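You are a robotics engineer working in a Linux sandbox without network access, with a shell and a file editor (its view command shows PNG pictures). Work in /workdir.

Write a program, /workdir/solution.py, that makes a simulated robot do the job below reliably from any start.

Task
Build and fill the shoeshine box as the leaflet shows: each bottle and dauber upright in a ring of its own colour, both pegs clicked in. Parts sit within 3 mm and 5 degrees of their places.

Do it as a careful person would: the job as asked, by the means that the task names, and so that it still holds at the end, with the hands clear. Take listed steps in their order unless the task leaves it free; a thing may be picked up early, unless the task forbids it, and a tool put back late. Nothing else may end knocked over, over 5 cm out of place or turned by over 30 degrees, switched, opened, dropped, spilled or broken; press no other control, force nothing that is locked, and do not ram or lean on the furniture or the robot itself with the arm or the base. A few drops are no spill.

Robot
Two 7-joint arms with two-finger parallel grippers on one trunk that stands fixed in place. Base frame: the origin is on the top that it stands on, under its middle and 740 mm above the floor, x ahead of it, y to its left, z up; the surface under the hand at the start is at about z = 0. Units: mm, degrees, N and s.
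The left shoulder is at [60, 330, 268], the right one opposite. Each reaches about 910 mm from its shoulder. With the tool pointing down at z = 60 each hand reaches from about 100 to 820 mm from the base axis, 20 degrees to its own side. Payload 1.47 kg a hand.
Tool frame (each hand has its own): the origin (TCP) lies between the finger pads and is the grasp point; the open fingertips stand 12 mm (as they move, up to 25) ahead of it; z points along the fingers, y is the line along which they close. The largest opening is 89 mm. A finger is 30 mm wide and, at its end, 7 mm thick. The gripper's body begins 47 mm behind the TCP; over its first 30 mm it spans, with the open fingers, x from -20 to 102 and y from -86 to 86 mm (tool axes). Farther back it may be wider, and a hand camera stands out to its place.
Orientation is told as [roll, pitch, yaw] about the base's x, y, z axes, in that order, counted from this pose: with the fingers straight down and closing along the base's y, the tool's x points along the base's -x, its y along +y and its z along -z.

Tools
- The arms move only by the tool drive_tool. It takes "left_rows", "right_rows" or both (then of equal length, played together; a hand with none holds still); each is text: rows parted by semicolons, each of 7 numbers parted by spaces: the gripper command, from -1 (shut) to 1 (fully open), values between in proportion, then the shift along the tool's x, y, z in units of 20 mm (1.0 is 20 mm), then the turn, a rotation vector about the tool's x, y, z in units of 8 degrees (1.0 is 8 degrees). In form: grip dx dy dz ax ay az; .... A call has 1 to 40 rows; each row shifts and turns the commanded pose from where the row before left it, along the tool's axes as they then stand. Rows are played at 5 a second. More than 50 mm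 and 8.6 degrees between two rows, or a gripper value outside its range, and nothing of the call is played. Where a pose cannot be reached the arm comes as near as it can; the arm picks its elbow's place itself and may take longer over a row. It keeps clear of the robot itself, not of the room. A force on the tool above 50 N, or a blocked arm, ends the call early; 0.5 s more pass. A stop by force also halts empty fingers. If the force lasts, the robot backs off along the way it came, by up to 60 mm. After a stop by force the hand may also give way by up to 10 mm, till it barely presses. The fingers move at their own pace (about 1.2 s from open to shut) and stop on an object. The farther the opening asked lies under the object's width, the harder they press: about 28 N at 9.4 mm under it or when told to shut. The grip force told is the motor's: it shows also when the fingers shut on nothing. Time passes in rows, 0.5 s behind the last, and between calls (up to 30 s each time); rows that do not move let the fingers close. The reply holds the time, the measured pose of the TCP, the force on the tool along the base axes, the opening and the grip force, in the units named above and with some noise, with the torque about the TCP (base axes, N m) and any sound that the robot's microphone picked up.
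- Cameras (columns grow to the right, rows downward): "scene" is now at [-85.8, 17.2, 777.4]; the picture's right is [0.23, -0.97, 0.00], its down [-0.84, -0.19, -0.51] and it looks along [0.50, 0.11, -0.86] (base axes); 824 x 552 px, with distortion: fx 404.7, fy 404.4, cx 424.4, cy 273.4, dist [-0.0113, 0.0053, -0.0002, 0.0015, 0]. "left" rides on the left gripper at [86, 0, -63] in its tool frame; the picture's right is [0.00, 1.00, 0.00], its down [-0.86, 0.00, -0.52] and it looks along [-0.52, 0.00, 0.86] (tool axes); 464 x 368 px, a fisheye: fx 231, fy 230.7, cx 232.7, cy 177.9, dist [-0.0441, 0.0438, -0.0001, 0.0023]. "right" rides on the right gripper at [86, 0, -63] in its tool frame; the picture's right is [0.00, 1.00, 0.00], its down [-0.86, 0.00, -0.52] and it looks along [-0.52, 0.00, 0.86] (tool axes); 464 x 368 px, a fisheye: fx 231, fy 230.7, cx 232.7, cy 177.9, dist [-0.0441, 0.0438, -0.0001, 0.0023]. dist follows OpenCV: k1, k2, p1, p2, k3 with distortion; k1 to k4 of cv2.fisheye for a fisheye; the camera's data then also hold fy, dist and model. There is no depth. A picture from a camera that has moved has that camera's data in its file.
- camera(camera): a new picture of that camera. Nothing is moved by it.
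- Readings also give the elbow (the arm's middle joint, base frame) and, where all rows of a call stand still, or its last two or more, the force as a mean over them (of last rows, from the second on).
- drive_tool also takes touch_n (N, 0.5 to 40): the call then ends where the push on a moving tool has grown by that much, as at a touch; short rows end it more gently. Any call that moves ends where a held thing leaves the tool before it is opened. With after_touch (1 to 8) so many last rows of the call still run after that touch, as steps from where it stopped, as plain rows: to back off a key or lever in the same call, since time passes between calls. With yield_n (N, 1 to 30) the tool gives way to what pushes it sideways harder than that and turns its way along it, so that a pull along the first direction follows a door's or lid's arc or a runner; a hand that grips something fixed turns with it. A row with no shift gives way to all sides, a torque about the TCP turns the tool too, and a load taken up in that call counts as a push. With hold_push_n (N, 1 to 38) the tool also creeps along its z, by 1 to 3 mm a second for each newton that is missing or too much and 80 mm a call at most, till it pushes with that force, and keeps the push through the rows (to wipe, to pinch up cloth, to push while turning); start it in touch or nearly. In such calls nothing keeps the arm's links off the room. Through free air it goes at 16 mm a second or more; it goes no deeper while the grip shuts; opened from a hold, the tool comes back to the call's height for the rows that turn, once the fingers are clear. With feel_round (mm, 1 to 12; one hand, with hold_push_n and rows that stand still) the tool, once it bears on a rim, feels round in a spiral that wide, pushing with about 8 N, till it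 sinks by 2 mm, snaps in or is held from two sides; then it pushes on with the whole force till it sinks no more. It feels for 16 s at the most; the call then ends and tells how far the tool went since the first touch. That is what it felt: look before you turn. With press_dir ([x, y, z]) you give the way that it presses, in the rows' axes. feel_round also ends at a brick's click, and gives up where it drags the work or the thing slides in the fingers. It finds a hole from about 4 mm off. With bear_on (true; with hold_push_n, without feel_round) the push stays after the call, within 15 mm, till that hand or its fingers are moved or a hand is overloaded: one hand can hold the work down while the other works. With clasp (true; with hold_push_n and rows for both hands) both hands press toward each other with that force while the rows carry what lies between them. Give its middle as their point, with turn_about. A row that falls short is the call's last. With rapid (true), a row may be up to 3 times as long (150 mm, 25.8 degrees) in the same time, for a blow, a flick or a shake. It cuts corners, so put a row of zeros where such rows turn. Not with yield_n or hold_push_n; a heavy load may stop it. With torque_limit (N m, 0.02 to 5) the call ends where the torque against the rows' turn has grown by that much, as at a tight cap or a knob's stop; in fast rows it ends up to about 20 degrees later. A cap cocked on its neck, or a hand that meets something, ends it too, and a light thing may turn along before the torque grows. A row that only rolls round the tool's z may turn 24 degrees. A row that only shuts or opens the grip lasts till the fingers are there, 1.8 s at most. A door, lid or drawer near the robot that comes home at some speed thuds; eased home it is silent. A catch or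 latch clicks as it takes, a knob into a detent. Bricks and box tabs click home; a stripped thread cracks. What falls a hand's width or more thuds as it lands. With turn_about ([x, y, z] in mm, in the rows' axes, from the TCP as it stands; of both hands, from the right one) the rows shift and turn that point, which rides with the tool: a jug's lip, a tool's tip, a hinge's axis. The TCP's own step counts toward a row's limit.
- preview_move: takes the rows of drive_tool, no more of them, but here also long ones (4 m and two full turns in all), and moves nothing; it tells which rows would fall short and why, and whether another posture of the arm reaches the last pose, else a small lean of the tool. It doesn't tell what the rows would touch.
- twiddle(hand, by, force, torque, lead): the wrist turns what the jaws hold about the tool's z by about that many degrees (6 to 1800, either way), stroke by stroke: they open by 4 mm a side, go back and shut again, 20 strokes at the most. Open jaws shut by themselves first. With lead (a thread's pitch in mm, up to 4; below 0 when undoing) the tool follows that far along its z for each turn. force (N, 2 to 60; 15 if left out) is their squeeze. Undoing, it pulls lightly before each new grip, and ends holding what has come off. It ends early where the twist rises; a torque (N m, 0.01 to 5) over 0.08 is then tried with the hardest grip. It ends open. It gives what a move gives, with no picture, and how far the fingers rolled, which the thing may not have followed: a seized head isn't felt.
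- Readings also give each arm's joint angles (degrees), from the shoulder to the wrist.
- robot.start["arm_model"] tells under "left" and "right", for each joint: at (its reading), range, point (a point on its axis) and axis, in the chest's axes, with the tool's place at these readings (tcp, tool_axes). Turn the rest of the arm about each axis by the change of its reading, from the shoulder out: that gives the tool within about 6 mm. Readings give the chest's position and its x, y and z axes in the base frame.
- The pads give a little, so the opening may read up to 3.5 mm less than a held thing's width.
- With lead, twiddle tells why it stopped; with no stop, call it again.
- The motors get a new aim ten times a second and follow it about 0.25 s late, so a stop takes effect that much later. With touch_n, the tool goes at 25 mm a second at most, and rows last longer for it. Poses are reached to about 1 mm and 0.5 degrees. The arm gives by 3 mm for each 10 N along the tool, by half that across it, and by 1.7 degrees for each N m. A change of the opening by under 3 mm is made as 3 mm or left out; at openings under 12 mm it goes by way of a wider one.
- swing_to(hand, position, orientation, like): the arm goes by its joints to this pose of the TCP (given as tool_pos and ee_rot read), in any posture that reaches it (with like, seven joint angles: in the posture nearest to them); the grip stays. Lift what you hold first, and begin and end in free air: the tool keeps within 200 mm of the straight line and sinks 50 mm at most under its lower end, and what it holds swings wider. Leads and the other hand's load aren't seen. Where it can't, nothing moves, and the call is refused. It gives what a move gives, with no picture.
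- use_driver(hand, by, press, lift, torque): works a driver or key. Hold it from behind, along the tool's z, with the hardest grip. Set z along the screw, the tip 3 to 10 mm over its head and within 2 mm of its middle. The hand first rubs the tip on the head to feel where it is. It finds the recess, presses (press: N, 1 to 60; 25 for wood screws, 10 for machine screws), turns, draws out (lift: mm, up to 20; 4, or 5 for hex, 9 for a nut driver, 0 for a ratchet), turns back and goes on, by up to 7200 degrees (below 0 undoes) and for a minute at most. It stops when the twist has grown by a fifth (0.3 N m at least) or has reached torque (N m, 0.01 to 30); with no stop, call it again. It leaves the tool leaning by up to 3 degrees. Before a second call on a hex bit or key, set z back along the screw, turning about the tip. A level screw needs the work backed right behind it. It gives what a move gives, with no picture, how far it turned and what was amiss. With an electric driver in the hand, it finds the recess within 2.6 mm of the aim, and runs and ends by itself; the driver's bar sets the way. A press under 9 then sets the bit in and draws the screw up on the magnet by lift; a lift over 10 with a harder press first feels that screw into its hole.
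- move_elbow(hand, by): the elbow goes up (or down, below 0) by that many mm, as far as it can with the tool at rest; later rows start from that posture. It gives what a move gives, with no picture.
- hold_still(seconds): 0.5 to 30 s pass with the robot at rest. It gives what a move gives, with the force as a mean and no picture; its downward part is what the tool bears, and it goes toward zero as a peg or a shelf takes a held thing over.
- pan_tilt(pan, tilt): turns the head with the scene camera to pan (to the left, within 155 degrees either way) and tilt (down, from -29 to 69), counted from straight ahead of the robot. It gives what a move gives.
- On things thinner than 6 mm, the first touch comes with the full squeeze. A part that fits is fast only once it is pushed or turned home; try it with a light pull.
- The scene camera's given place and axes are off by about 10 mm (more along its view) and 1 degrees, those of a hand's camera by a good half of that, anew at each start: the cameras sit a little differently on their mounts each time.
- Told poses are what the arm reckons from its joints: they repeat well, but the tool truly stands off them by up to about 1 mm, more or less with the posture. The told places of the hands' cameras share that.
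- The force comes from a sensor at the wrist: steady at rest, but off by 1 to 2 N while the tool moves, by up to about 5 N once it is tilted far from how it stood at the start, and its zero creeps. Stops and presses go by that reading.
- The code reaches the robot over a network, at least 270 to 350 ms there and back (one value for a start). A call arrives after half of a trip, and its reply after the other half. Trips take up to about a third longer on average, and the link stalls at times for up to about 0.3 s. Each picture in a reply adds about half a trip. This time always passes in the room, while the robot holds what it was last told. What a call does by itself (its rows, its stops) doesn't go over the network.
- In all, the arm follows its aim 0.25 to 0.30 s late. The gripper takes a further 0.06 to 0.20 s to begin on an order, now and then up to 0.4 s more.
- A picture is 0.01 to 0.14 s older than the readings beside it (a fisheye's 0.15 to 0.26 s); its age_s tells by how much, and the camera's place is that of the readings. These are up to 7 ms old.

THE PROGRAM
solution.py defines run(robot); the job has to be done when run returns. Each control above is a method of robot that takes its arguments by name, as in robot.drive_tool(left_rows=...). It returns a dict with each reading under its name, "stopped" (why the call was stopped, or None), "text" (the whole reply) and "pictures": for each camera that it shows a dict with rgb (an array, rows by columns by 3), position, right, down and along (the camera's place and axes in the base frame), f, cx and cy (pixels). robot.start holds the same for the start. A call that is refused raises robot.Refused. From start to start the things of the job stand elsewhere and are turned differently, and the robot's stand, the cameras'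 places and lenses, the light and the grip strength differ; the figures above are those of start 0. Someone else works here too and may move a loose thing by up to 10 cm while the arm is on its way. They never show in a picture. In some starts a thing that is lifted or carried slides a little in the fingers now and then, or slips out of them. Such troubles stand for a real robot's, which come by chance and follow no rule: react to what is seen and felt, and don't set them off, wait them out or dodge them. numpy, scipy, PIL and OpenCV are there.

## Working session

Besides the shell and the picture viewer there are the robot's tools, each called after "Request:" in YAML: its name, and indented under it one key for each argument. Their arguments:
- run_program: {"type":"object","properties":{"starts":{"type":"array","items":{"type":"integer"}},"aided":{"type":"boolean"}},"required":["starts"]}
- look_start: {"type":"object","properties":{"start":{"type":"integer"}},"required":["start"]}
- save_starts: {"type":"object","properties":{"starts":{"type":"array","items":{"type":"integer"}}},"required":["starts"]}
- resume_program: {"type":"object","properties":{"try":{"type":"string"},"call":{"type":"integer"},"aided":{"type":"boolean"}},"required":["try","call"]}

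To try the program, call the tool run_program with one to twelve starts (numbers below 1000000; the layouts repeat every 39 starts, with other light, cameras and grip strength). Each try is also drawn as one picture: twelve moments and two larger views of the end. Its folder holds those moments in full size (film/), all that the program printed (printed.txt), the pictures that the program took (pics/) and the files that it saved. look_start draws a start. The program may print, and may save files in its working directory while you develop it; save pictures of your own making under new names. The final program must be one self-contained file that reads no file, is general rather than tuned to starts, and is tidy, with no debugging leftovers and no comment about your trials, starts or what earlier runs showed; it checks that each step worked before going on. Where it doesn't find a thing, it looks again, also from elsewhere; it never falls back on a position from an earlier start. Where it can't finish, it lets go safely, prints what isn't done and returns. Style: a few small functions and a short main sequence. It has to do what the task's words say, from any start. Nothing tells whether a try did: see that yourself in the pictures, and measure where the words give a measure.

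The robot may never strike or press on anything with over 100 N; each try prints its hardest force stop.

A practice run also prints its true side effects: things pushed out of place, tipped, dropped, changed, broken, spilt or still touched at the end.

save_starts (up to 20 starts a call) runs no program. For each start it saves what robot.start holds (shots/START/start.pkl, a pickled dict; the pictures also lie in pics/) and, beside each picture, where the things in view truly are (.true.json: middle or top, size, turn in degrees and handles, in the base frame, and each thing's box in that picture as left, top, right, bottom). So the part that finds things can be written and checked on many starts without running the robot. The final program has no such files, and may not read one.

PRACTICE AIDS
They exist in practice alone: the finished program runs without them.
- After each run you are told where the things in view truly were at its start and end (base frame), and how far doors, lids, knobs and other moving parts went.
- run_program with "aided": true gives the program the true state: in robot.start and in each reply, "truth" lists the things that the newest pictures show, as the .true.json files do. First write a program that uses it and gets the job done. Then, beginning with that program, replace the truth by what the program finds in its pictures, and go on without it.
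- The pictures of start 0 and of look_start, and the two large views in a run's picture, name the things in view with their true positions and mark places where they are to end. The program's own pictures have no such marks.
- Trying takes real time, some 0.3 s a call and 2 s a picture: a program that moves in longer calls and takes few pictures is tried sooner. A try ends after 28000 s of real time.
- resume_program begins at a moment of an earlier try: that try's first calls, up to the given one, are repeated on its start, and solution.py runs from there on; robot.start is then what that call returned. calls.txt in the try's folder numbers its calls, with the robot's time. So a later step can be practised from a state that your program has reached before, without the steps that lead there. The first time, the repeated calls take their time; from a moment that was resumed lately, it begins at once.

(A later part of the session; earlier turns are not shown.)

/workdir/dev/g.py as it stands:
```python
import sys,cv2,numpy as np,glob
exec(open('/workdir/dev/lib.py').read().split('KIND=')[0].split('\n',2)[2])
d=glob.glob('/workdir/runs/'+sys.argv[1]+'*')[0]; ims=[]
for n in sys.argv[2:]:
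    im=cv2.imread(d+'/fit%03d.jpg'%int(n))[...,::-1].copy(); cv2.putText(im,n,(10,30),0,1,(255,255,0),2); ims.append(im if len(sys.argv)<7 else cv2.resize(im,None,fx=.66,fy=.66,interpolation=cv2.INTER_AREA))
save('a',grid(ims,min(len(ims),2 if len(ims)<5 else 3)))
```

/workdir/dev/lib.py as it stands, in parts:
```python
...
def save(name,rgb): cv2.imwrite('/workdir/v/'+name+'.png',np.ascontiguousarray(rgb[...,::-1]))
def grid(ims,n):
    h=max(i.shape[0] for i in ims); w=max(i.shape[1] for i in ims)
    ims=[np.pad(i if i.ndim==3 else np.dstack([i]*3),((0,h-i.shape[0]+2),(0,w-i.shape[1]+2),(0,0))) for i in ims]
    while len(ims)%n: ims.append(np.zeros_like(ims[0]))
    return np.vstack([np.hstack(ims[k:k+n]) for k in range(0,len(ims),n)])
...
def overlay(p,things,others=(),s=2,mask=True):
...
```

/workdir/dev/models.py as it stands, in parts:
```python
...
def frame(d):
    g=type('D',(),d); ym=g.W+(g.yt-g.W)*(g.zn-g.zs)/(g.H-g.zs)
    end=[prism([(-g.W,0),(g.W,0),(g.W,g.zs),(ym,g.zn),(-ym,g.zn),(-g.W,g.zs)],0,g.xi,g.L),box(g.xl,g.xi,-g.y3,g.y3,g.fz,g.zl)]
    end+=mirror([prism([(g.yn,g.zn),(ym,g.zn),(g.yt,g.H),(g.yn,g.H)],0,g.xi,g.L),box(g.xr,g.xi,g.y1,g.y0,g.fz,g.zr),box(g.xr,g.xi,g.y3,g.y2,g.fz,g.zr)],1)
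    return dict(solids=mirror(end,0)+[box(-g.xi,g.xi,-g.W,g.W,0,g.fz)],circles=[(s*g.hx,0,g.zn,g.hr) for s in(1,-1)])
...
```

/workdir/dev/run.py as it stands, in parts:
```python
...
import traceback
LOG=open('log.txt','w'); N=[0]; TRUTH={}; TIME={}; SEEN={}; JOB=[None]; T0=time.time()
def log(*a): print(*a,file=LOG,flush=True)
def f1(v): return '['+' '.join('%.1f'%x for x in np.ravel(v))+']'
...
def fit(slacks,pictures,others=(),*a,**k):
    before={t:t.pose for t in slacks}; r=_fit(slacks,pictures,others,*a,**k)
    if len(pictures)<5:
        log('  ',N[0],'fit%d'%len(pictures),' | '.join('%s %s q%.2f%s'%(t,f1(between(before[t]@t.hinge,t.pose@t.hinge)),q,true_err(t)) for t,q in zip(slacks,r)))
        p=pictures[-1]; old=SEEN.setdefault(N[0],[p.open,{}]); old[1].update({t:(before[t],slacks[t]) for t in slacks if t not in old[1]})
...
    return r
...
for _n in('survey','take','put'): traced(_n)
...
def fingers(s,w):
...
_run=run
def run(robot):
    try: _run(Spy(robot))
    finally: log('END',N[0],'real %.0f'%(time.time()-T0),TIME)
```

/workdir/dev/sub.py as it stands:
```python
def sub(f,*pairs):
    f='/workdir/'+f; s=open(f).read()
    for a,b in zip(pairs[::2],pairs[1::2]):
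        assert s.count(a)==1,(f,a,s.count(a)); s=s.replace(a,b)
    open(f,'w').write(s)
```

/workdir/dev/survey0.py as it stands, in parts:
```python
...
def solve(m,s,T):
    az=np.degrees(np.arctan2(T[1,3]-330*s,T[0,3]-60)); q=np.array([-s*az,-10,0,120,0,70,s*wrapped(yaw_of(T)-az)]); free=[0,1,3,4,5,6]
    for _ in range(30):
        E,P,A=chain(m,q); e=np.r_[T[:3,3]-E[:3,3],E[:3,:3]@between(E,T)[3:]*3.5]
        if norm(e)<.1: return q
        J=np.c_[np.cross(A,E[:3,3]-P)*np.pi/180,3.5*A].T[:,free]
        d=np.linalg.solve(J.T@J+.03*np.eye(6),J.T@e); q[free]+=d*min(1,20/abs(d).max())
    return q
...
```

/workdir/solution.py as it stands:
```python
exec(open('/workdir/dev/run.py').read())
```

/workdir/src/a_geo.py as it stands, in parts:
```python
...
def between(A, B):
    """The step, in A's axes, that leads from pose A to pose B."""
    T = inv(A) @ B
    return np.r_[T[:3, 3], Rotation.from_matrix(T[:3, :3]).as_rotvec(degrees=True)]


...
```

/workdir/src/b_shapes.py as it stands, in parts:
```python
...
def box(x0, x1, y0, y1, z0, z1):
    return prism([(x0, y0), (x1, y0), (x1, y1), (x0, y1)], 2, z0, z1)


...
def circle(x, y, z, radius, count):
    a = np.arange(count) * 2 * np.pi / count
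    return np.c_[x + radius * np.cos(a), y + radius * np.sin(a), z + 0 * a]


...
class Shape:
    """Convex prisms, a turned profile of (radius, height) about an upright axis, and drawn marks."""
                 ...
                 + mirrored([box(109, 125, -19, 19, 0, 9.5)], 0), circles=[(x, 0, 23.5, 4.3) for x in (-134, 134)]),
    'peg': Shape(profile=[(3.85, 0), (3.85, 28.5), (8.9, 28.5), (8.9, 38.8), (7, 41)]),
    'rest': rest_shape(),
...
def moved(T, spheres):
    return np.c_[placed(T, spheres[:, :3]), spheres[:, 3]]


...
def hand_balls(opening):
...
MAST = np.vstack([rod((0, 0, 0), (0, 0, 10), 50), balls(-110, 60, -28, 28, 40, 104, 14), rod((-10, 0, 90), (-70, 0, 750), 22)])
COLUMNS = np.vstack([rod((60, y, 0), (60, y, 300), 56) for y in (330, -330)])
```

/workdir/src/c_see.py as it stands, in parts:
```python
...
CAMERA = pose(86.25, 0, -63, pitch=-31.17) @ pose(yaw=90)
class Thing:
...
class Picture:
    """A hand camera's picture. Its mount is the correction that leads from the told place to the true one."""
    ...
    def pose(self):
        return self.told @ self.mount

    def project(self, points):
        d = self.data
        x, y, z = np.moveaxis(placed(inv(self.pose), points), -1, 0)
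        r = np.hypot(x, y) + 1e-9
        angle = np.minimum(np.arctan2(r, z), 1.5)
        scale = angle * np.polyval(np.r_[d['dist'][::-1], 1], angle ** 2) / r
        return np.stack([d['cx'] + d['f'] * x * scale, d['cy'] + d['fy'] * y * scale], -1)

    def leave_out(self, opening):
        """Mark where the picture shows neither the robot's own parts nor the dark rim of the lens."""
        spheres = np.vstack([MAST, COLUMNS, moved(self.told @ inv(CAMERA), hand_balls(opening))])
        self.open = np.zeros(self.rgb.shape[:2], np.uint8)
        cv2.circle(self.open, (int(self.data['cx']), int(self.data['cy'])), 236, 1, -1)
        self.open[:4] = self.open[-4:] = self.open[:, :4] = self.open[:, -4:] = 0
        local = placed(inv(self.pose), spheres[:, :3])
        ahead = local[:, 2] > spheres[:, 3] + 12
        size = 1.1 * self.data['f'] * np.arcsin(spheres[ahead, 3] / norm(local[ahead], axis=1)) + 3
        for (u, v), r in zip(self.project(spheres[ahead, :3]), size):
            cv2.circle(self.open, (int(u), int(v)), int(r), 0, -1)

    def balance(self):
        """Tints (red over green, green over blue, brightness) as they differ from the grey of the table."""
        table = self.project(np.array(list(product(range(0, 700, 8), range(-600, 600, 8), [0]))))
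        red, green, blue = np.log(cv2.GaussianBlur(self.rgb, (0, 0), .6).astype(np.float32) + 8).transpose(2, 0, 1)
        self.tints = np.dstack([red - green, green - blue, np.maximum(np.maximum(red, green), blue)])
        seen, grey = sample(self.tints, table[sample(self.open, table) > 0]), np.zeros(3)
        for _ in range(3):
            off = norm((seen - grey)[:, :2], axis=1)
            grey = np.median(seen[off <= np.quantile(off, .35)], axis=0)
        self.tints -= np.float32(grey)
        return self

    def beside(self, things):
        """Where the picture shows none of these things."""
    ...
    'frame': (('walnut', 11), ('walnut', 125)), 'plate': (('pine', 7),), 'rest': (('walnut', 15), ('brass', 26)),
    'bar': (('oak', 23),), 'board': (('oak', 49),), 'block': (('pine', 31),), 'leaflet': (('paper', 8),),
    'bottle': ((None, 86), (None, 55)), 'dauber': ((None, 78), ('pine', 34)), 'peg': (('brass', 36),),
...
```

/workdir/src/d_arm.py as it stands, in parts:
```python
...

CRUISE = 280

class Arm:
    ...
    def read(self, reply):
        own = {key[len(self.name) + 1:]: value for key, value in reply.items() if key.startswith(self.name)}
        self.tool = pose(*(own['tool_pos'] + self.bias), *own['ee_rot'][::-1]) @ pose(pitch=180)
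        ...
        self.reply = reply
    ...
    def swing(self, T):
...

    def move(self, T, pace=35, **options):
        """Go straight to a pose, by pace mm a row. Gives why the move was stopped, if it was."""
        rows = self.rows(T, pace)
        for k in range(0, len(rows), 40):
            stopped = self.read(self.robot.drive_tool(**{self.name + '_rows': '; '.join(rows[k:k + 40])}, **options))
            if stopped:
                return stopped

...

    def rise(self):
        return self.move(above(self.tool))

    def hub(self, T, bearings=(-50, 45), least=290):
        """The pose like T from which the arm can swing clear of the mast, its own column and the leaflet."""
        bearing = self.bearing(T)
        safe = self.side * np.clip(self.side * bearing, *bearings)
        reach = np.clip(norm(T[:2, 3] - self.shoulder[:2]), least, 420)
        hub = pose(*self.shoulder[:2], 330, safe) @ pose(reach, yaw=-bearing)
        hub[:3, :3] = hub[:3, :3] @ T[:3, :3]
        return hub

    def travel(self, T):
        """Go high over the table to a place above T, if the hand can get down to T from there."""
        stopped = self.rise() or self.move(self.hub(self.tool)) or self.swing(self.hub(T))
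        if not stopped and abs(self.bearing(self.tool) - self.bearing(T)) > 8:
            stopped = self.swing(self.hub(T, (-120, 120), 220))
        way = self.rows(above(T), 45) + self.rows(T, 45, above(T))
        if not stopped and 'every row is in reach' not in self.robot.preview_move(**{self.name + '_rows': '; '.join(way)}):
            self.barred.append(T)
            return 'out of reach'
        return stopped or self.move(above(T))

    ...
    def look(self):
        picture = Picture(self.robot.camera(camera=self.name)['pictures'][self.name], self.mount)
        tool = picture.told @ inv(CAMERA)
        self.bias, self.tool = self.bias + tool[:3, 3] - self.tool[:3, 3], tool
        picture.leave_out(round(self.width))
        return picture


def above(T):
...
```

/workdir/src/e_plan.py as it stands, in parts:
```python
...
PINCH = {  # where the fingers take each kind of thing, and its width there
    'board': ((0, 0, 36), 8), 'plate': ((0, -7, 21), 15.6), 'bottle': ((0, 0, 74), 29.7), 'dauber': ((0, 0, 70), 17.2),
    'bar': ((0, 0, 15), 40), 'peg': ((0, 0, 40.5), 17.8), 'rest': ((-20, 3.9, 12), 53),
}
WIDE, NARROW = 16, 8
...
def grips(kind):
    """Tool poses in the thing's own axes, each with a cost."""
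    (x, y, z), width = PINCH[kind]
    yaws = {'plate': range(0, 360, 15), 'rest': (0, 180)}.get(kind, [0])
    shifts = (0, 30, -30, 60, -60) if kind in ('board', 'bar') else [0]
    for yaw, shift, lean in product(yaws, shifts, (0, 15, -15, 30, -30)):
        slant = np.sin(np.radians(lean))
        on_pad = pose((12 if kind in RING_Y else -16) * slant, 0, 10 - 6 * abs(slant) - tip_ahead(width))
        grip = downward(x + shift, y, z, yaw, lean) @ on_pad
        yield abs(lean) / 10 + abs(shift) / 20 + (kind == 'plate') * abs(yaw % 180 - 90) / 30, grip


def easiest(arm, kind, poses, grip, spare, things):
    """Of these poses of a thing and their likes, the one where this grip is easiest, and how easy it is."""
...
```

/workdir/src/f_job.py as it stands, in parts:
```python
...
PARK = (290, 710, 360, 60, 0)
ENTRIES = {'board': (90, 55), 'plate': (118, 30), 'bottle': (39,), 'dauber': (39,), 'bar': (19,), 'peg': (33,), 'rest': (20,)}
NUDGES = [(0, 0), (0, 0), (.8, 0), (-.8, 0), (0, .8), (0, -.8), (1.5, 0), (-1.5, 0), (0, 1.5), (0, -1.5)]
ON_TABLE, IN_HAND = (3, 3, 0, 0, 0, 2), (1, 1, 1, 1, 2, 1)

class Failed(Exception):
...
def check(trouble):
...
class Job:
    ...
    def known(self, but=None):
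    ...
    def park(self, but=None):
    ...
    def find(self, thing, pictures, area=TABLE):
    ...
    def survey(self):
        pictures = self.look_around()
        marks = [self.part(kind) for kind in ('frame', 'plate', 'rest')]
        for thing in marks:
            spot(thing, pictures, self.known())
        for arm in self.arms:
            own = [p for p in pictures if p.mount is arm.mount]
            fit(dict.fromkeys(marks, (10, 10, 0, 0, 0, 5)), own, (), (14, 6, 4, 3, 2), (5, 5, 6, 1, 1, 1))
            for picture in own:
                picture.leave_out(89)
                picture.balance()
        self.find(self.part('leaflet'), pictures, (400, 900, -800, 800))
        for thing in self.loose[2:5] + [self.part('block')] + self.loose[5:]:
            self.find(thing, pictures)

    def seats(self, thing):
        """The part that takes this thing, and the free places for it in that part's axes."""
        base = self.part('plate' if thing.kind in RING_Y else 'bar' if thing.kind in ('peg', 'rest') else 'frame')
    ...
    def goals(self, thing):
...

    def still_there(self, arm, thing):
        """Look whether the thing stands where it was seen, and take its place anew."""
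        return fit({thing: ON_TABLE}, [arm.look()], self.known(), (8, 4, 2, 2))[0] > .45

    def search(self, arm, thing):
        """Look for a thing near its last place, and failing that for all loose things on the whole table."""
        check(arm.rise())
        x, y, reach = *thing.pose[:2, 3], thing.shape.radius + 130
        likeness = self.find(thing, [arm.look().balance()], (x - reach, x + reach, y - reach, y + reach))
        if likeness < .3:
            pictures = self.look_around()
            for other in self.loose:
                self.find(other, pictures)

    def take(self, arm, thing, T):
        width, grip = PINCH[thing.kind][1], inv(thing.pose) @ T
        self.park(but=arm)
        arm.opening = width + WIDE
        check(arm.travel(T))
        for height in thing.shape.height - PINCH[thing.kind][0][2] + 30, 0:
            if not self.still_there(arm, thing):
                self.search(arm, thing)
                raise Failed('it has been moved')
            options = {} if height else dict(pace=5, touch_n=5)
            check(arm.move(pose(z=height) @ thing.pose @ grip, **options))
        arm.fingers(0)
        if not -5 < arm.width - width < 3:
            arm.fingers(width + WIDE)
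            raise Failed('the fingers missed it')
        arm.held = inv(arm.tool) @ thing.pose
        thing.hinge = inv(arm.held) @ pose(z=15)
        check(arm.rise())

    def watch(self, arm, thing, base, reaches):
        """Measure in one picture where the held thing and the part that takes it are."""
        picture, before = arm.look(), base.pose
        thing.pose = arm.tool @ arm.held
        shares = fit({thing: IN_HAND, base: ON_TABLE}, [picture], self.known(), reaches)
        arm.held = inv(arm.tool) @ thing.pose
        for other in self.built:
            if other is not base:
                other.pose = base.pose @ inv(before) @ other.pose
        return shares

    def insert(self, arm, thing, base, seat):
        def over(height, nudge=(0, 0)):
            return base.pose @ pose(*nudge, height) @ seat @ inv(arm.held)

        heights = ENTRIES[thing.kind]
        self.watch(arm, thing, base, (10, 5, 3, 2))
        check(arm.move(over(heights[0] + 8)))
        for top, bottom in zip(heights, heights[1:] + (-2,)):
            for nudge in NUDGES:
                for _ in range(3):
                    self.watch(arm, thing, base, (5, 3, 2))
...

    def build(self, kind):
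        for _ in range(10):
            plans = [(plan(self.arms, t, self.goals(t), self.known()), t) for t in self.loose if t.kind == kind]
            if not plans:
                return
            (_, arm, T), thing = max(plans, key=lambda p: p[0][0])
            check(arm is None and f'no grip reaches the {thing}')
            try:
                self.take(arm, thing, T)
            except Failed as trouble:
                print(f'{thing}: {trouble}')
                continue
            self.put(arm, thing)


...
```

Request:
run_program:
  starts: [0]
  aided: true

```text
start 0: the program ran to its end; ended at 907 s after 595 calls; force stops 0; side effects: none; picture: runs/017_start0/film.png
truly, at the start (base frame, mm): shoeshine frame middle [387.0, 82.0, 75.0], turned -164.0 degrees; side board middle [240.0, -240.0, 31.0], turned -90.0 degrees; side board middle [290.0, -240.0, 31.0], turned -90.0 degrees; cream bottle middle [145.0, 219.0, 44.0], turned -123.0 degrees; cream dauber middle [81.0, 419.0, 43.0], turned -116.0 degrees; cream bottle middle [262.0, 592.0, 44.0], turned -174.0 degrees; cream dauber middle [210.0, 396.0, 43.0], turned -168.0 degrees; cream bottle middle [261.0, 484.0, 44.0], turned -58.0 degrees; cream dauber middle [319.0, 260.0, 43.0], turned 26.0 degrees; cream bottle middle [233.0, 239.0, 44.0], turned 123.0 degrees; cream dauber middle [143.0, 45.0, 43.0], turned 85.0 degrees; hole plate middle [469.0, 362.0, 16.0], turned -93.0 degrees; top bar middle [344.0, -236.0, 19.0], turned -94.0 degrees; footrest middle [463.0, -163.0, 14.0], turned -80.0 degrees; lock peg middle [692.0, -164.0, 21.0], turned 108.0 degrees; lock peg middle [606.0, -193.0, 21.0], turned 79.0 degrees
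truly, at the end (base frame, mm): shoeshine frame middle [387.0, 82.0, 75.0], turned -164.0 degrees; side board middle [368.0, 148.0, 38.0], turned -164.0 degrees; side board middle [406.0, 17.0, 38.0], turned -164.0 degrees; cream bottle middle [479.0, 80.0, 57.0], turned 133.0 degrees; cream dauber middle [462.0, 139.0, 56.0], turned -69.0 degrees; cream bottle middle [423.0, 63.0, 57.0], turned 112.0 degrees; cream dauber middle [406.0, 123.0, 56.0], turned 59.0 degrees; cream bottle middle [367.0, 47.0, 57.0], turned -176.0 degrees; cream dauber middle [350.0, 108.0, 56.0], turned -33.0 degrees; cream bottle middle [311.0, 31.0, 57.0], turned 169.0 degrees; cream dauber middle [294.0, 90.0, 56.0], turned 177.0 degrees; hole plate middle [388.0, 82.0, 54.0], turned -164.0 degrees; top bar middle [387.0, 82.0, 146.0], turned -164.0 degrees; footrest middle [481.0, -163.0, 14.0], turned -83.0 degrees; lock peg middle [692.0, -164.0, 21.0], turned 108.0 degrees; lock peg middle [606.0, -193.0, 21.0], turned 79.0 degrees
bar: stopped in row 11 (right hand): the force on the tool changed by as much as was asked; the commanded pose now lies on the row's line, as far along as the tool got
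bar: stopped in row 11 (right hand): the force on the tool changed by as much as was asked; the commanded pose now lies on the row's line, as far along as the tool got
peg: it has been moved
peg: it has been moved
peg: it has been moved
peg: it has been moved
peg: it has been moved
peg: it has been moved
peg: it has been moved
peg: it has been moved
peg: it has been moved
peg: it has been moved
rest: the fingers missed it
rest: the fingers missed it
rest: the fingers missed it
rest: the fingers missed it
rest: the fingers missed it
rest: the fingers missed it
rest: the fingers missed it
rest: the fingers missed it
rest: the fingers missed it
rest: the fingers missed it
```

```bash
cd /workdir/runs/017_start0; cat > /workdir/dev/l.sh <<'E'
#!/bin/bash
# l.sh RUN FROM TO
awk -v a=${2:-0} -v b=${3:-99999} '$1>=a&&$1<=b||/^(END|mounts)/' /workdir/runs/$1*/log.txt | sed -e "s/stopped in row \([0-9]*\) ([a-z]* hand): the force on the tool changed.*/TOUCH\1/" -e "s/-0\.0/0/g; s/ 0\.0/ 0/g; s/\[0\.0/[0/g; s/  */ /g; s/{'touch_n': /t/; s/}//" | cut -c1-${W:-200}
E
chmod +x /workdir/dev/l.sh; /workdir/dev/l.sh 017 0 100; awk '/take right bar/{c++} c>=1' log.txt | head -1
```

```text
0 survey
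 38 spot leaflet 0.23 [655.0 102.5 0]
mounts [1.5 3.0 -2.4 0.1 -0.3 0.1] [-1.9 3.7 4.3 -0.1 -0.6 0.2]
38 take right board [290.9 -238.5 57.0] yaw90 lean0
 44 fit board [0 -0.4 0 0 0 -0.1] q1.00 err[1.3 1.4 0] 0
 46 fit board [0.1 -0.2 0 0 0 0] q0.96 err[1.5 1.5 0] 0
 47 r t5 z57.3 F [-0.2 0.1 -0.2] M [01, 03, 01] w 23.6 
49 put right board
 55 fit board [-0.1 0.3 0.4 0.1 -0.3 0.1] q0.92 err[0.8 1.3 0.2] 0.2 | frame [-0.4 0.9 0 0 0 0] q0.62 err[0 1.7 0] 0.4
 57 fit board [-0.1 0 0.3 0 -0.2 0] q0.86 err[0.9 1.0 0.4] -0.2 | frame [-0.6 -0.9 0 0 0 -0.1] q0.61 err[-0.4 0.6 0] 0.3
 59 r t5 z132.3 F [0.7 -1.6 -0.2] M [-0.17, 04, 0.32] w 8.0 TOUCH11
 61 fit board [-0.1 0 0 0 -3.5 -0.1] q0.93 err[-1.5 0.1 6.3] -0.3 | frame [0.1 0.5 0 0 0 -0.1] q0.58 err[-0.4 1.2 0] 0.2
 63 fit board [0.1 -0.1 0.1 0.3 -0.2 0] q0.91 err[0.1 1.3 -0.4] 0.2 | frame [0 -0.2 0 0 0 -0.1] q0.74 err[-0.4 1.0 0] 0.1
 65 r t5 z123.0 F [1.2 -1.8 -0.3] M [08, 02, 0.27] w 8.0 TOUCH15
 67 fit board [0 -0.2 0 0.7 -5.1 0.1] q0.80 err[-2.8 1.2 14.0] -0.3 | frame [0 0.1 0 0 0 0] q0.60 err[-0.4 1.1 0] 0.1
 69 fit board [0 0 -0.6 0 -1.8 0] q0.87 err[-0.6 0.9 2.6] -0.1 | frame [0.2 -0.1 0 0 0 0] q0.66 err[-0.2 1.0 0] 0.2
 71 fit board [0 0 -0.4 0 -0.9 0] q0.86 err[-0.2 0.6 0.5] 0.1 | frame [-0.4 -0.2 0 0 0 -0.3] q0.68 err[-0.6 0.8 0] -0.1
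 73 r t5 z117.8 F [-0.2 -0.2 -0.6] M [02, 01, 02] w 8.0 
 74 fit board [0 0 -0.2 -0.1 -0.3 0] q0.84 err[-0.6 1.2 0.5] -0.2 | frame [0.2 -0.1 0 0 0 0] q0.70 err[-0.3 0.7 0] -0.1
 76 r t5 z105.4 F [-0.1 0.4 -0.6] M [0, 01, 01] w 8.0 TOUCH8
 78 fit board [0 0 -0.2 0 -0.1 -0.1] q0.85 err[-0.9 0.6 1.2] -0.3 | frame [0.1 0.3 0 0 0 0.2] q0.68 err[-0.3 1.1 0] 0.1
 80 fit board [0 0 0 0 0.2 0] q0.87 err[-0.2 1.1 2.7] 0.2 | frame [0.4 -0.3 0 0 0 0] q0.69 err[0.2 0.9 0] 0.1
 82 r t5 z63.4 F [0.2 -0.5 -0.7] M [01, 03, 05] w 8.0 TOUCH24
84 take right board [240.9 -238.3 57.0] yaw90 lean0
 90 fit board [-0.2 -0.2 0 0 0 -0.2] q0.99 err[1.1 1.5 0] -0.1
 92 fit board [0 -0.3 0 0 0 0.1] q0.97 err[1.4 1.5 0] 0
 93 r t5 z56.3 F [0 -0.1 -0.3] M [02, 01, 0] w 24.0 
95 put right board
END 595 real 900 {'drive_tool': array([347. , 542.56]), 'swing_to': array([ 72. , 126.19]), 'preview_move': array([51. , 18.08]), 'camera': array([125. , 185.15])
350 take right bar [344.5 -235.2 29.5] yaw86 lean0
```

```bash
cd /workdir; sed -i 's|-e "s/-0\\.0/0/g; s/ 0\\.0/ 0/g; s/\\[0\\.0/\[0/g;|-e "s/-\\?0\\.0\\b/0/g;|' dev/l.sh; cat dev/l.sh; dev/l.sh 017 95 125; dev/l.sh 017 350 440; dev/l.sh 017 480 520 | head -12;  python3 dev/g.py 017 46 63 80
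```

```text
#!/bin/bash
# l.sh RUN FROM TO
awk -v a=${2:-0} -v b=${3:-99999} '$1>=a&&$1<=b||/^(END|mounts)/' /workdir/runs/$1*/log.txt | sed -e "s/stopped in row \([0-9]*\) ([a-z]* hand): the force on the tool changed.*/TOUCH\1/" -e "s/-0\.0/0/g; s/ 0\.0/ 0/g; s/\[0\.0/[0/g; s/  */ /g; s/{'touch_n': /t/; s/}//" | cut -c1-${W:-200}
mounts [1.5 3.0 -2.4 0.1 -0.3 0.1] [-1.9 3.7 4.3 -0.1 -0.6 0.2]
95 put right board
 101 fit board [-0.1 0.3 -0.9 0.1 0.3 -0.1] q0.70 err[1.1 0.8 1.3] 0 | frame [-0.8 0.5 0 0 0 0] q0.68 err[-0.8 1.2 0] 0.1
 103 fit board [0 0.2 0.2 0.1 -1.0 0.3] q0.63 err[0 0.4 1.6] -0.3 | frame [0.3 -0.4 0 0 0 0.3] q0.43 err[-0.4 0.9 0] 0.4
 105 fit board [0 0 0.1 0 -0.1 0] q0.57 err[0.7 1.2 1.8] 0.5 | frame [0.6 0.1 0 0 0 -0.1] q0.38 err[0.1 1.1 0] 0.3
 107 r t5 z116.5 F [0.2 0.1 -0.9] M [02, 01, 01] w 8.0 
 108 fit board [0 0.1 0.1 0 0 -0.1] q0.67 err[1.2 0.5 3.0] 0.5 | frame [0.1 -0.1 0 0 0 0.1] q0.27 err[0.2 1.0 0] 0.4
 110 r t5 z63.6 F [0 0.3 -0.1] M [02, 08, 01] w 8.0 TOUCH23
112 take left plate [462.7 363.5 36.0] yaw-3 lean-0
 124 fit plate [1.2 0.4 0 0 0 -0.1] q1.00 err[1.0 -0.2 0] -0.2
END 595 real 900 {'drive_tool': array([347. , 542.56]), 'swing_to': array([ 72. , 126.19]), 'preview_move': array([51. , 18.08]), 'camera': array([125. , 185.15])
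mounts [1.5 3.0 -2.4 0.1 -0.3 0.1] [-1.9 3.7 4.3 -0.1 -0.6 0.2]
350 take right bar [344.5 -235.2 29.5] yaw86 lean0
 362 fit bar [0.3 -0.4 0 0 0 -0.1] q0.93 err[0.8 1.1 0] -0.1
 364 fit bar [0.8 0.2 0 0 0 0] q0.88 err[0.7 2.0 0] -0.1
 365 r t5 z33.9 F [0.2 -0.1 0.3] M [0, 04, 01] w 56.0 TOUCH11
365 take FAILED TOUCH11
365 take right bar [344.7 -234.0 29.5] yaw86 lean0
 371 fit bar [-0.9 0.2 0 0 0 -0.1] q0.91 err[0.5 1.0 0] -0.2
 373 fit bar [1.1 -0.5 0 0 0 0.1] q0.89 err[1.1 2.1 0] -0.1
 374 r t5 z33.8 F [0.4 0 0.5] M [01, 03, 01] w 56.0 TOUCH11
374 take FAILED TOUCH11
374 take right bar [345.1 -233.9 29.5] yaw86 lean0
 380 fit bar [-1.5 0.5 0 0 0 -0.1] q0.94 err[0.5 0.6 0] -0.1
 382 fit bar [1.7 -0.6 0 0 0 0] q0.89 err[1.2 2.3 0] -0.1
 383 r t5 z29.6 F [0.8 0.2 0] M [04, 02, 01] w 56.0 
385 put right bar
 391 fit bar [-0.4 1.0 0.5 0.2 -0.3 0.2] q0.85 err[0.4 0.2 -0.2] 0.2 | frame [-1.1 -0.4 0 0 0 0.1] q0.88 err[-0.2 1.2 0] -0.1
 393 fit bar [0 -0.3 -0.7 0.3 0.3 -0.1] q0.81 err[1.0 1.3 0.2] 0.3 | frame [0.5 -0.9 0 0 0 0.3] q0.64 err[0.5 0.5 0] 0.2
 395 fit bar [-0.1 0.2 0.7 -0.2 -0.3 0.1] q0.80 err[0.7 0.9 -0.4] 0.2 | frame [-0.1 0.3 0 0 0 -0.1] q0.65 err[0.3 0.7 0] 0.1
 397 r t5 z156.7 F [0.8 0.3 1.1] M [09, 0.16, 02] w 40.0 
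399 take right peg [607.0 -193.0 55.5] yaw15 lean0
 405 fit peg [0 0 0 0 0 0] q0.00 err[1.0 0 0]
 407 spot peg 0.57 [608.1 -191.9 0]
 407 fit peg [0 0 0 0 0 0] q0.00 err[2.1 1.1 0]
407 take FAILED it has been moved
407 take right peg [608.1 -191.9 55.5] yaw15 lean0
 413 fit peg [0 0 0 0 0 0] q0.00 err[2.1 1.1 0]
 415 spot peg 0.59 [606.7 -190.8 0]
 415 fit peg [0 0 0 0 0 0] q0.00 err[0.7 2.2 0]
415 take FAILED it has been moved
415 take right peg [606.7 -190.8 55.5] yaw15 lean0
 421 fit peg [0 0 0 0 0 0] q0.00 err[0.7 2.2 0]
 423 spot peg 0.57 [607.8 -192.2 0]
 423 fit peg [0 0 0 0 0 0] q0.00 err[1.8 0.8 0]
423 take FAILED it has been moved
423 take right peg [607.8 -192.2 55.5] yaw15 lean0
 429 fit peg [0 0 0 0 0 0] q0.00 err[1.8 0.8 0]
 431 spot peg 0.59 [606.4 -191.1 0]
 431 fit peg [0 0 0 0 0 0] q0.00 err[0.4 1.9 0]
431 take FAILED it has been moved
431 take right peg [606.4 -191.1 55.5] yaw15 lean-0
 437 fit peg [0 0 0 0 0 0] q0.00 err[0.4 1.9 0]
 439 spot peg 0.57 [607.5 -190.0 0]
 439 fit peg [0 0 0 0 0 0] q0.00 err[1.5 3.0 0]
439 take FAILED it has been moved
439 take right peg [607.5 -190.0 55.5] yaw15 lean-0
END 595 real 900 {'drive_tool': array([347. , 542.56]), 'swing_to': array([ 72. , 126.19]), 'preview_move': array([51. , 18.08]), 'camera': array([125. , 185.15])
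mounts [1.5 3.0 -2.4 0.1 -0.3 0.1] [-1.9 3.7 4.3 -0.1 -0.6 0.2]
 485 fit rest [-0.5 -0.2 0 0 0 0] q0.93 err[1.7 1.6 0] 0
 487 fit rest [-0.3 0.5 0 0 0 0] q0.72 err[2.2 2.0 0] 0
 488 r t5 z24.3 F [-0.4 -0.1 -0.7] M [03, 07, 03] w 69.2 
490 take FAILED the fingers missed it
490 take right rest [465.5 -140.6 24.6] yaw100 lean0
 496 fit rest [0.6 1.8 0 0 0 -0.1] q0.93 err[2.1 1.7 0] -0.2
 498 fit rest [-0.7 0.2 0 0 0 0] q0.76 err[2.2 2.5 0] -0.2
 499 r t5 z24.0 F [0.2 0.2 -0.6] M [04, 0, 03] w 69.2 
501 take FAILED the fingers missed it
501 take right rest [467.6 -140.2 24.6] yaw100 lean0
 507 fit rest [0.8 1.2 0 0 0 -0.2] q0.91 err[1.5 1.9 0] -0.4sed: -e expression #1, char 77: unterminated 's' command
```

```bash
cd /workdir; cat > dev/l.sh <<'E'
#!/bin/bash
# l.sh RUN FROM TO
awk -v a=${2:-0} -v b=${3:-99999} '$1+0>=a&&$1+0<=b' /workdir/runs/$1*/log.txt | sed -E -e "s/stopped in row ([0-9]*) \([a-z]* hand\): the force on the tool changed.*/TOUCH\1/" -e "s/-?\b0\.0\b/0/g; s/ +/ /g; s/\{'touch_n': /t/; s/\}//" | cut -c1-${W:-200}
E
python3 dev/g.py 017 63 108 364 395 405 487
```

```text
(no output)
```

View /workdir/v/a.png

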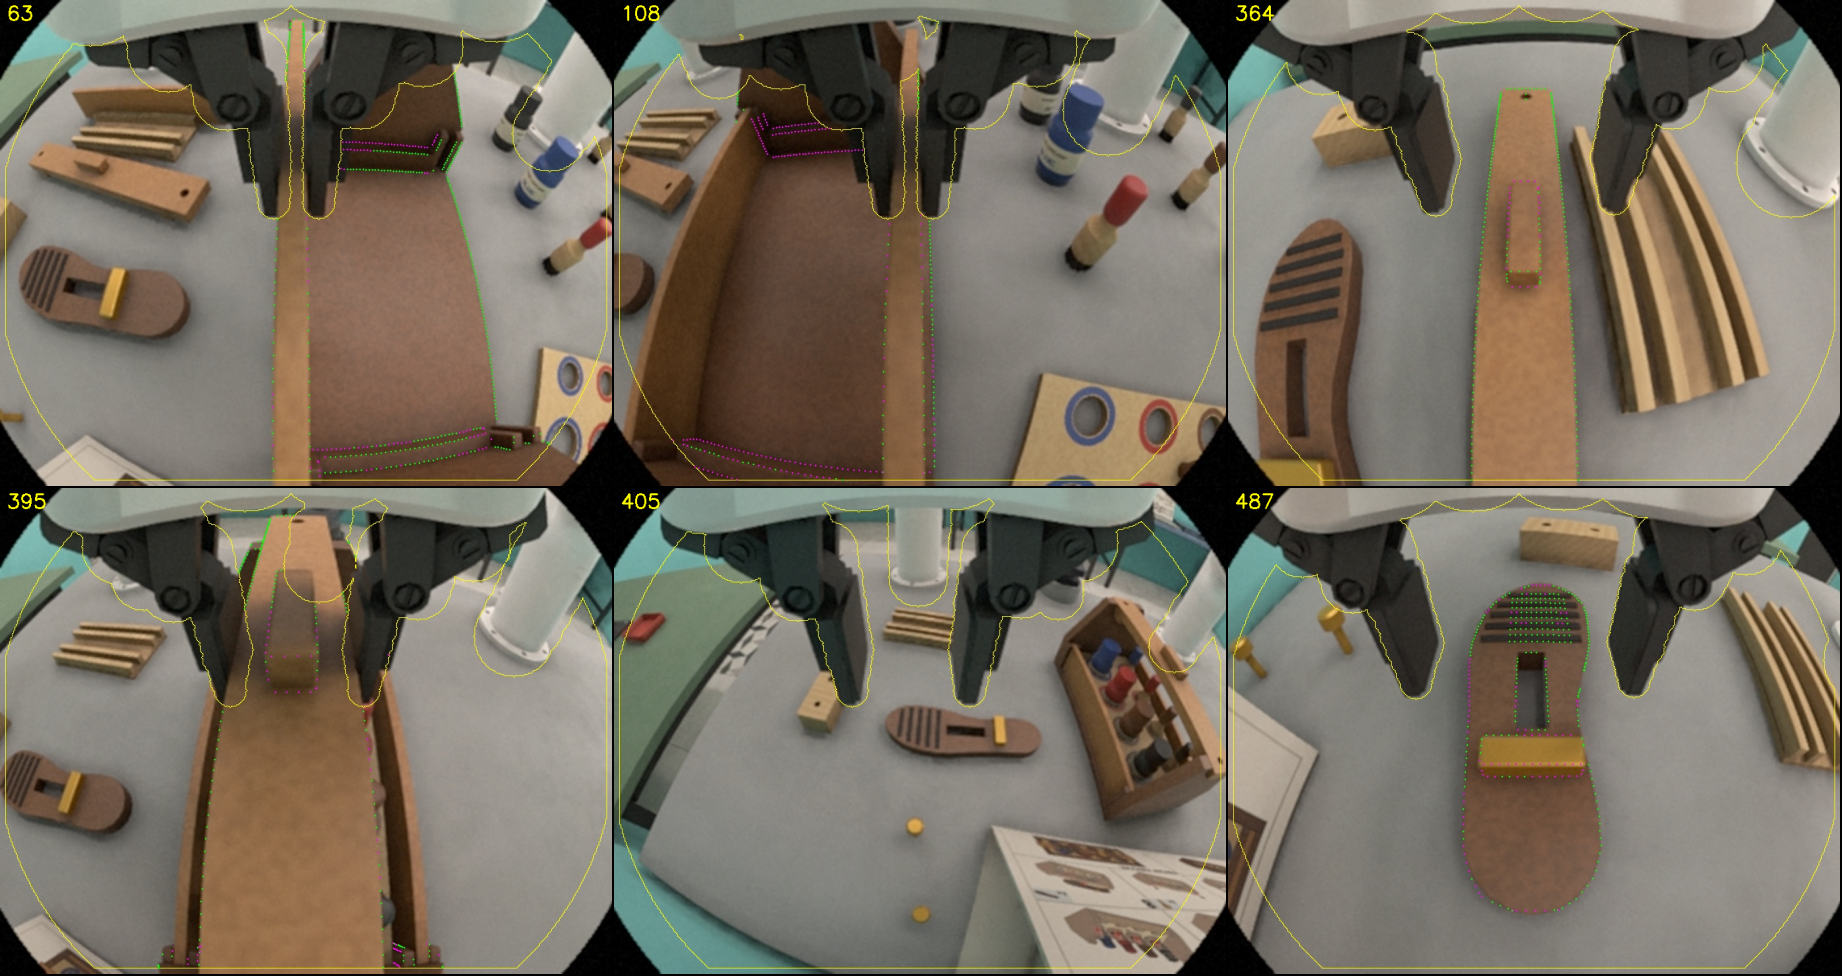

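```bash
cd /workdir; cat > dev/ld.py <<'E'
exec(open('/workdir/dev/lib.py').read())
def load(run,n):
    d=glob.glob('/workdir/runs/'+run+'*')[0]; data,mount,op,ts=pickle.load(open(d+'/fit%03d.pkl'%n,'rb'))
    p=Picture(data,mount); p.open=op; T=[]
    for k,c,b,a,h,s in ts:
        t=Thing(k,a,c); t.hinge,t.before,t.slack=h,b,s; T.append(t)
    return p,T
def on_plane(p,uv,z):
    X=np.r_[p.pose[:2,3],z]
    for _ in range(30):
        u=p.project(X); J=(p.project(X+np.eye(3)[:2])-u).T; d=np.linalg.solve(J,uv-u); X[:2]+=d*min(1,40/norm(d))
    return X
E
python3 - <<'E'
exec(open('/workdir/dev/ld.py').read())
p,T=load('017',364)
for uv,z in(((1622,412),0),((1768,375),0),((1624,385),20),((1762,352),20),((1577,128),20)):
    u=np.array([463-(uv[0]-1228)/1.32,367-uv[1]/1.32]); print(on_plane(p,u,z))
E
python3 - <<'E'
exec(open('/workdir/dev/sub.py').read())
sub('src/b_shapes.py',"(8.9, 28.5), (8.9, 38.8), (7, 41)]","(8.9, 28.5), (8.9, 39)]",
"    'block':","    'rack': Shape([box(-92, 92, -20, 20, -6, 14)]),\n    'block':")
sub('src/c_see.py','''    def leave_out(self, opening):
        """Mark where the picture shows neither the robot's own parts nor the dark rim of the lens."""
        spheres = np.vstack([MAST, COLUMNS, moved(self.told @ inv(CAMERA), hand_balls(opening))])
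        self.open = np.zeros(self.rgb.shape[:2], np.uint8)
        cv2.circle(self.open, (int(self.data['cx']), int(self.data['cy'])), 236, 1, -1)
        self.open[:4] = self.open[-4:] = self.open[:, :4] = self.open[:, -4:] = 0
''','''    def frame(self, opening):
        """Mark where the picture shows neither the hand nor the dark rim of the lens."""
        self.open = np.zeros(self.rgb.shape[:2], np.uint8)
        cv2.circle(self.open, (int(self.data['cx']), int(self.data['cy'])), 236, 1, -1)
        self.open[:4] = self.open[-4:] = self.open[:, :4] = self.open[:, -4:] = 0
        return self.leave_out(moved(self.told @ inv(CAMERA), hand_balls(opening)))

    def leave_out(self, spheres):
''','''int(r), 0, -1)
''','''int(r), 0, -1)
        return self
''','''        table = self.project(''','''        self.leave_out(np.vstack([MAST, COLUMNS]))
        table = self.project(''')
sub('src/d_arm.py','CRUISE = 280','CRUISE = 290',
'''        picture.leave_out(round(self.width))
        return picture''','''        return picture.frame(round(self.width))''',
'def move(self, T, pace=35,','def move(self, T, pace=45,',
'''    def rise(self):
        return self.move(above(self.tool))
''','''    def settle(self, T, pace=8):
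        """Go to a pose and take out what is left of the way."""
        for _ in range(3):
            stopped, left = self.move(T, pace), between(self.tool, T)
            if stopped or norm(left[:3]) < .3 and norm(left[3:]) < .2:
                return stopped

    def rise(self):
        return self.move(above(self.tool)) if self.tool[2, 3] < CRUISE - 10 else None
''',"hub = pose(*self.shoulder[:2], 330, safe)","hub = pose(*self.shoulder[:2], CRUISE + 15, safe)",
'''        stopped = self.rise() or self.move(self.hub(self.tool)) or self.swing(self.hub(T))
''','''        stopped = self.rise()
        if not stopped and norm((self.hub(self.tool) - self.tool)[:2, 3]) > 30:
            stopped = self.move(self.hub(self.tool))
        stopped = stopped or self.swing(self.hub(T))
''')
sub('src/e_plan.py',"'bar': ((0, 0, 15), 40)","'bar': ((0, 0, 36), 13.6)","if kind in ('board', 'bar') else [0]","if kind == 'board' else [0]")
s=open('/workdir/src/f_job.py').read()
a,b=s.index("    def still_there"),s.index("    def search")
s=s[:a]+s[b:]
a,b=s.index("    def take("),s.index("    def build")
s=s[:a]+'''    def take(self, arm, thing, T):
        (_, _, pinch), width = PINCH[thing.kind]
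        grip, pictures = inv(thing.pose) @ T, []
        self.park(but=arm)
        arm.opening = width + WIDE
        check(arm.travel(T))
        for height in thing.shape.height - pinch + 30, 0:
            pictures.append(arm.look())
            if fit({thing: ON_TABLE}, pictures[-1:], self.known(), (8, 4, 2))[0] < .45:
                self.search(arm, thing)
                raise Failed('it has been moved')
            fit({thing: ON_TABLE}, pictures, self.known(), (3, 2))
            T = pose(z=height) @ thing.pose @ grip
            stopped = arm.move(T) if height else arm.move(T, 5, touch_n=5)
            check(norm((arm.tool - T)[:3, 3]) > 3 and (stopped or 'the hand fell short'))
        arm.fingers(0)
        if not -6 < arm.width - width < 3:
            arm.fingers(width + WIDE)
            raise Failed('the fingers missed it')
        arm.held = inv(arm.tool) @ thing.pose
        thing.hinge = inv(arm.held) @ pose(z=15)
        check(arm.rise())

    def watch(self, arm, thing, base, pictures):
        """Measure how the thing lies in the hand and, with the earlier pictures, where the part that takes it is."""
        picture, before = arm.look(), base.pose
        thing.pose = arm.tool @ arm.held
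        fit({thing: IN_HAND}, [picture], self.known(), (10, 5, 3, 2))
        arm.held, picture.open = inv(arm.tool) @ thing.pose, picture.beside([thing])
        pictures.append(picture)
        fit({base: ON_TABLE}, pictures, self.known(thing), (6, 3, 2))
        for other in self.built:
            if other is not base:
                other.pose = base.pose @ inv(before) @ other.pose

    def insert(self, arm, thing, base, seat):
        def over(x, y, z, yaw=0):
            return base.pose @ pose(x, y, z) @ seat @ pose(yaw=yaw) @ inv(arm.held)

        (top, aside), pictures = ENTRIES[thing.kind], []
        self.watch(arm, thing, base, pictures)
        if thing.kind == 'board':
            aside, pictures = -np.sign(seat[1, 3]) * aside, []
            check(arm.move(over(0, aside, 145, 12)) or arm.move(over(0, aside, top, 12), 5, touch_n=6))
        else:
            aside = max(aside, -aside, key=lambda y: arm.ease(over(0, y, top), 20, self.about))
        for x, y in NUDGES:
            check(arm.move(over(0, aside, top), 4 if thing.kind == 'board' else 45))
            self.watch(arm, thing, base, pictures)
            check(arm.settle(over(x, y, top), 15))
            for force in 5, 10:
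                arm.move(over(x, y, -2), 3, touch_n=force)
                short = (arm.tool - over(x, y, 0))[2, 3]
                if short < (12 if thing.kind == 'peg' else 2.5):
                    return
                if short > top - 12:
                    break
            check(arm.move(over(x, y, top), 10))
            pictures = []
        raise Failed('it does not go in')

    def put(self, arm, thing):
        base, _ = self.seats(thing)
        ease, T = easiest(arm, thing.kind, self.goals(thing), inv(arm.held), NARROW, self.known(thing))
        seat = inv(base.pose) @ pose(z=-8 * (thing.kind == 'peg')) @ T
        check(arm.travel(T @ inv(arm.held)))
        self.insert(arm, thing, base, seat)
        if thing.kind == 'peg':
            arm.move(pose(z=-20) @ arm.tool, 1.5, touch_n=26)
        thing.pose, thing.hinge = arm.tool @ arm.held, np.eye(4)
        arm.fingers(PINCH[thing.kind][1] + NARROW)
        self.loose.remove(thing)
        self.built.append(thing)
        check(arm.rise())

'''+s[b:]
open('/workdir/src/f_job.py','w').write(s)
sub('src/f_job.py',"ENTRIES = {'board': (90, 55), 'plate': (118, 30), 'bottle': (39,), 'dauber': (39,), 'bar': (19,), 'peg': (33,), 'rest': (20,)}",
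"ENTRIES = {'board': (57, 30), 'plate': (120, 0), 'bottle': (41, 0), 'dauber': (41, 0), 'bar': (30, 60), 'peg': (37, 0), 'rest': (22, 65)}",
"(3, 3, 0, 0, 0, 2), (1","(3, 3, .7, 0, 0, 2), (1",
"""                picture.leave_out(89)
                picture.balance()
""","""                picture.frame(89).balance()
""","""            self.find(thing, pictures)

""","""            self.find(thing, pictures)
        self.about += [Thing('rack', t.pose) for t in self.loose if t.kind == 'board']

""")
sub('dev/run.py',"_run=run\n",'''_fi=Arm.fingers
def fingers(s,w):
    r=_fi(s,w); log('  ',N[0],'fingers',w,'->',s.width,r or ''); return r
Arm.fingers=fingers
_se=Arm.settle
def settle(s,T,*a):
    n=N[0]; r=_se(s,T,*a); log('  ',N[0],'settle x%d'%(N[0]-n),f1(between(s.tool,T))); return r
Arm.settle=settle
_run=run
''',"    if len(pictures)<5:\n        log('  ',N[0],'fit',","    if len(pictures)<5:\n        log('  ',N[0],'fit%d'%len(pictures),",
"cv2.imwrite('fit%03d.jpg'%N[0],overlay(p,list(slacks),others)[...,::-1])\n        pickle.dump((p.data,p.mount,p.open,[(t.kind,t.colour,before.get(t,t.pose),t.pose,t.hinge,slacks.get(t)) for t in {*slacks,*others}]),open('fit%03d.pkl'%N[0],'wb'))",
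"old=SEEN.setdefault(N[0],[p.open,{}]); old[1].update({t:(before[t],slacks[t]) for t in slacks if t not in old[1]})\n        pickle.dump((p.data,p.mount,old[0],[(t.kind,t.colour,old[1].get(t,[t.pose])[0],t.pose,t.hinge,old[1].get(t,[0,None])[1]) for t in {*old[1],*others}]),open('fit%03d.pkl'%N[0],'wb'))",
"TIME={};","TIME={}; SEEN={};")
E
cat > dev/g.py <<'E'
exec(open('/workdir/dev/ld.py').read())
ims=[]
for n in sys.argv[2:]:
    p,T=load(sys.argv[1],int(n)); im=overlay(p,[t for t in T if t.slack],T).copy(); cv2.putText(im,n,(10,30),0,1,(255,255,0),2); ims.append(im if len(sys.argv)<5 else cv2.resize(im,None,fx=.66,fy=.66,interpolation=cv2.INTER_AREA))
save('a',grid(ims,min(len(ims),2 if len(ims)<5 else 3)))
E
python3 -c "exec(open('solution.py').read())"; rm -f log.txt
```

```text
[ 304.92 -149.78    0.  ]
[ 210.96 -147.34    0.  ]
[ 308.42 -161.79   20.  ]
[ 229.98 -160.76   20.  ]
[ 301.83 -326.37   20.  ]
```

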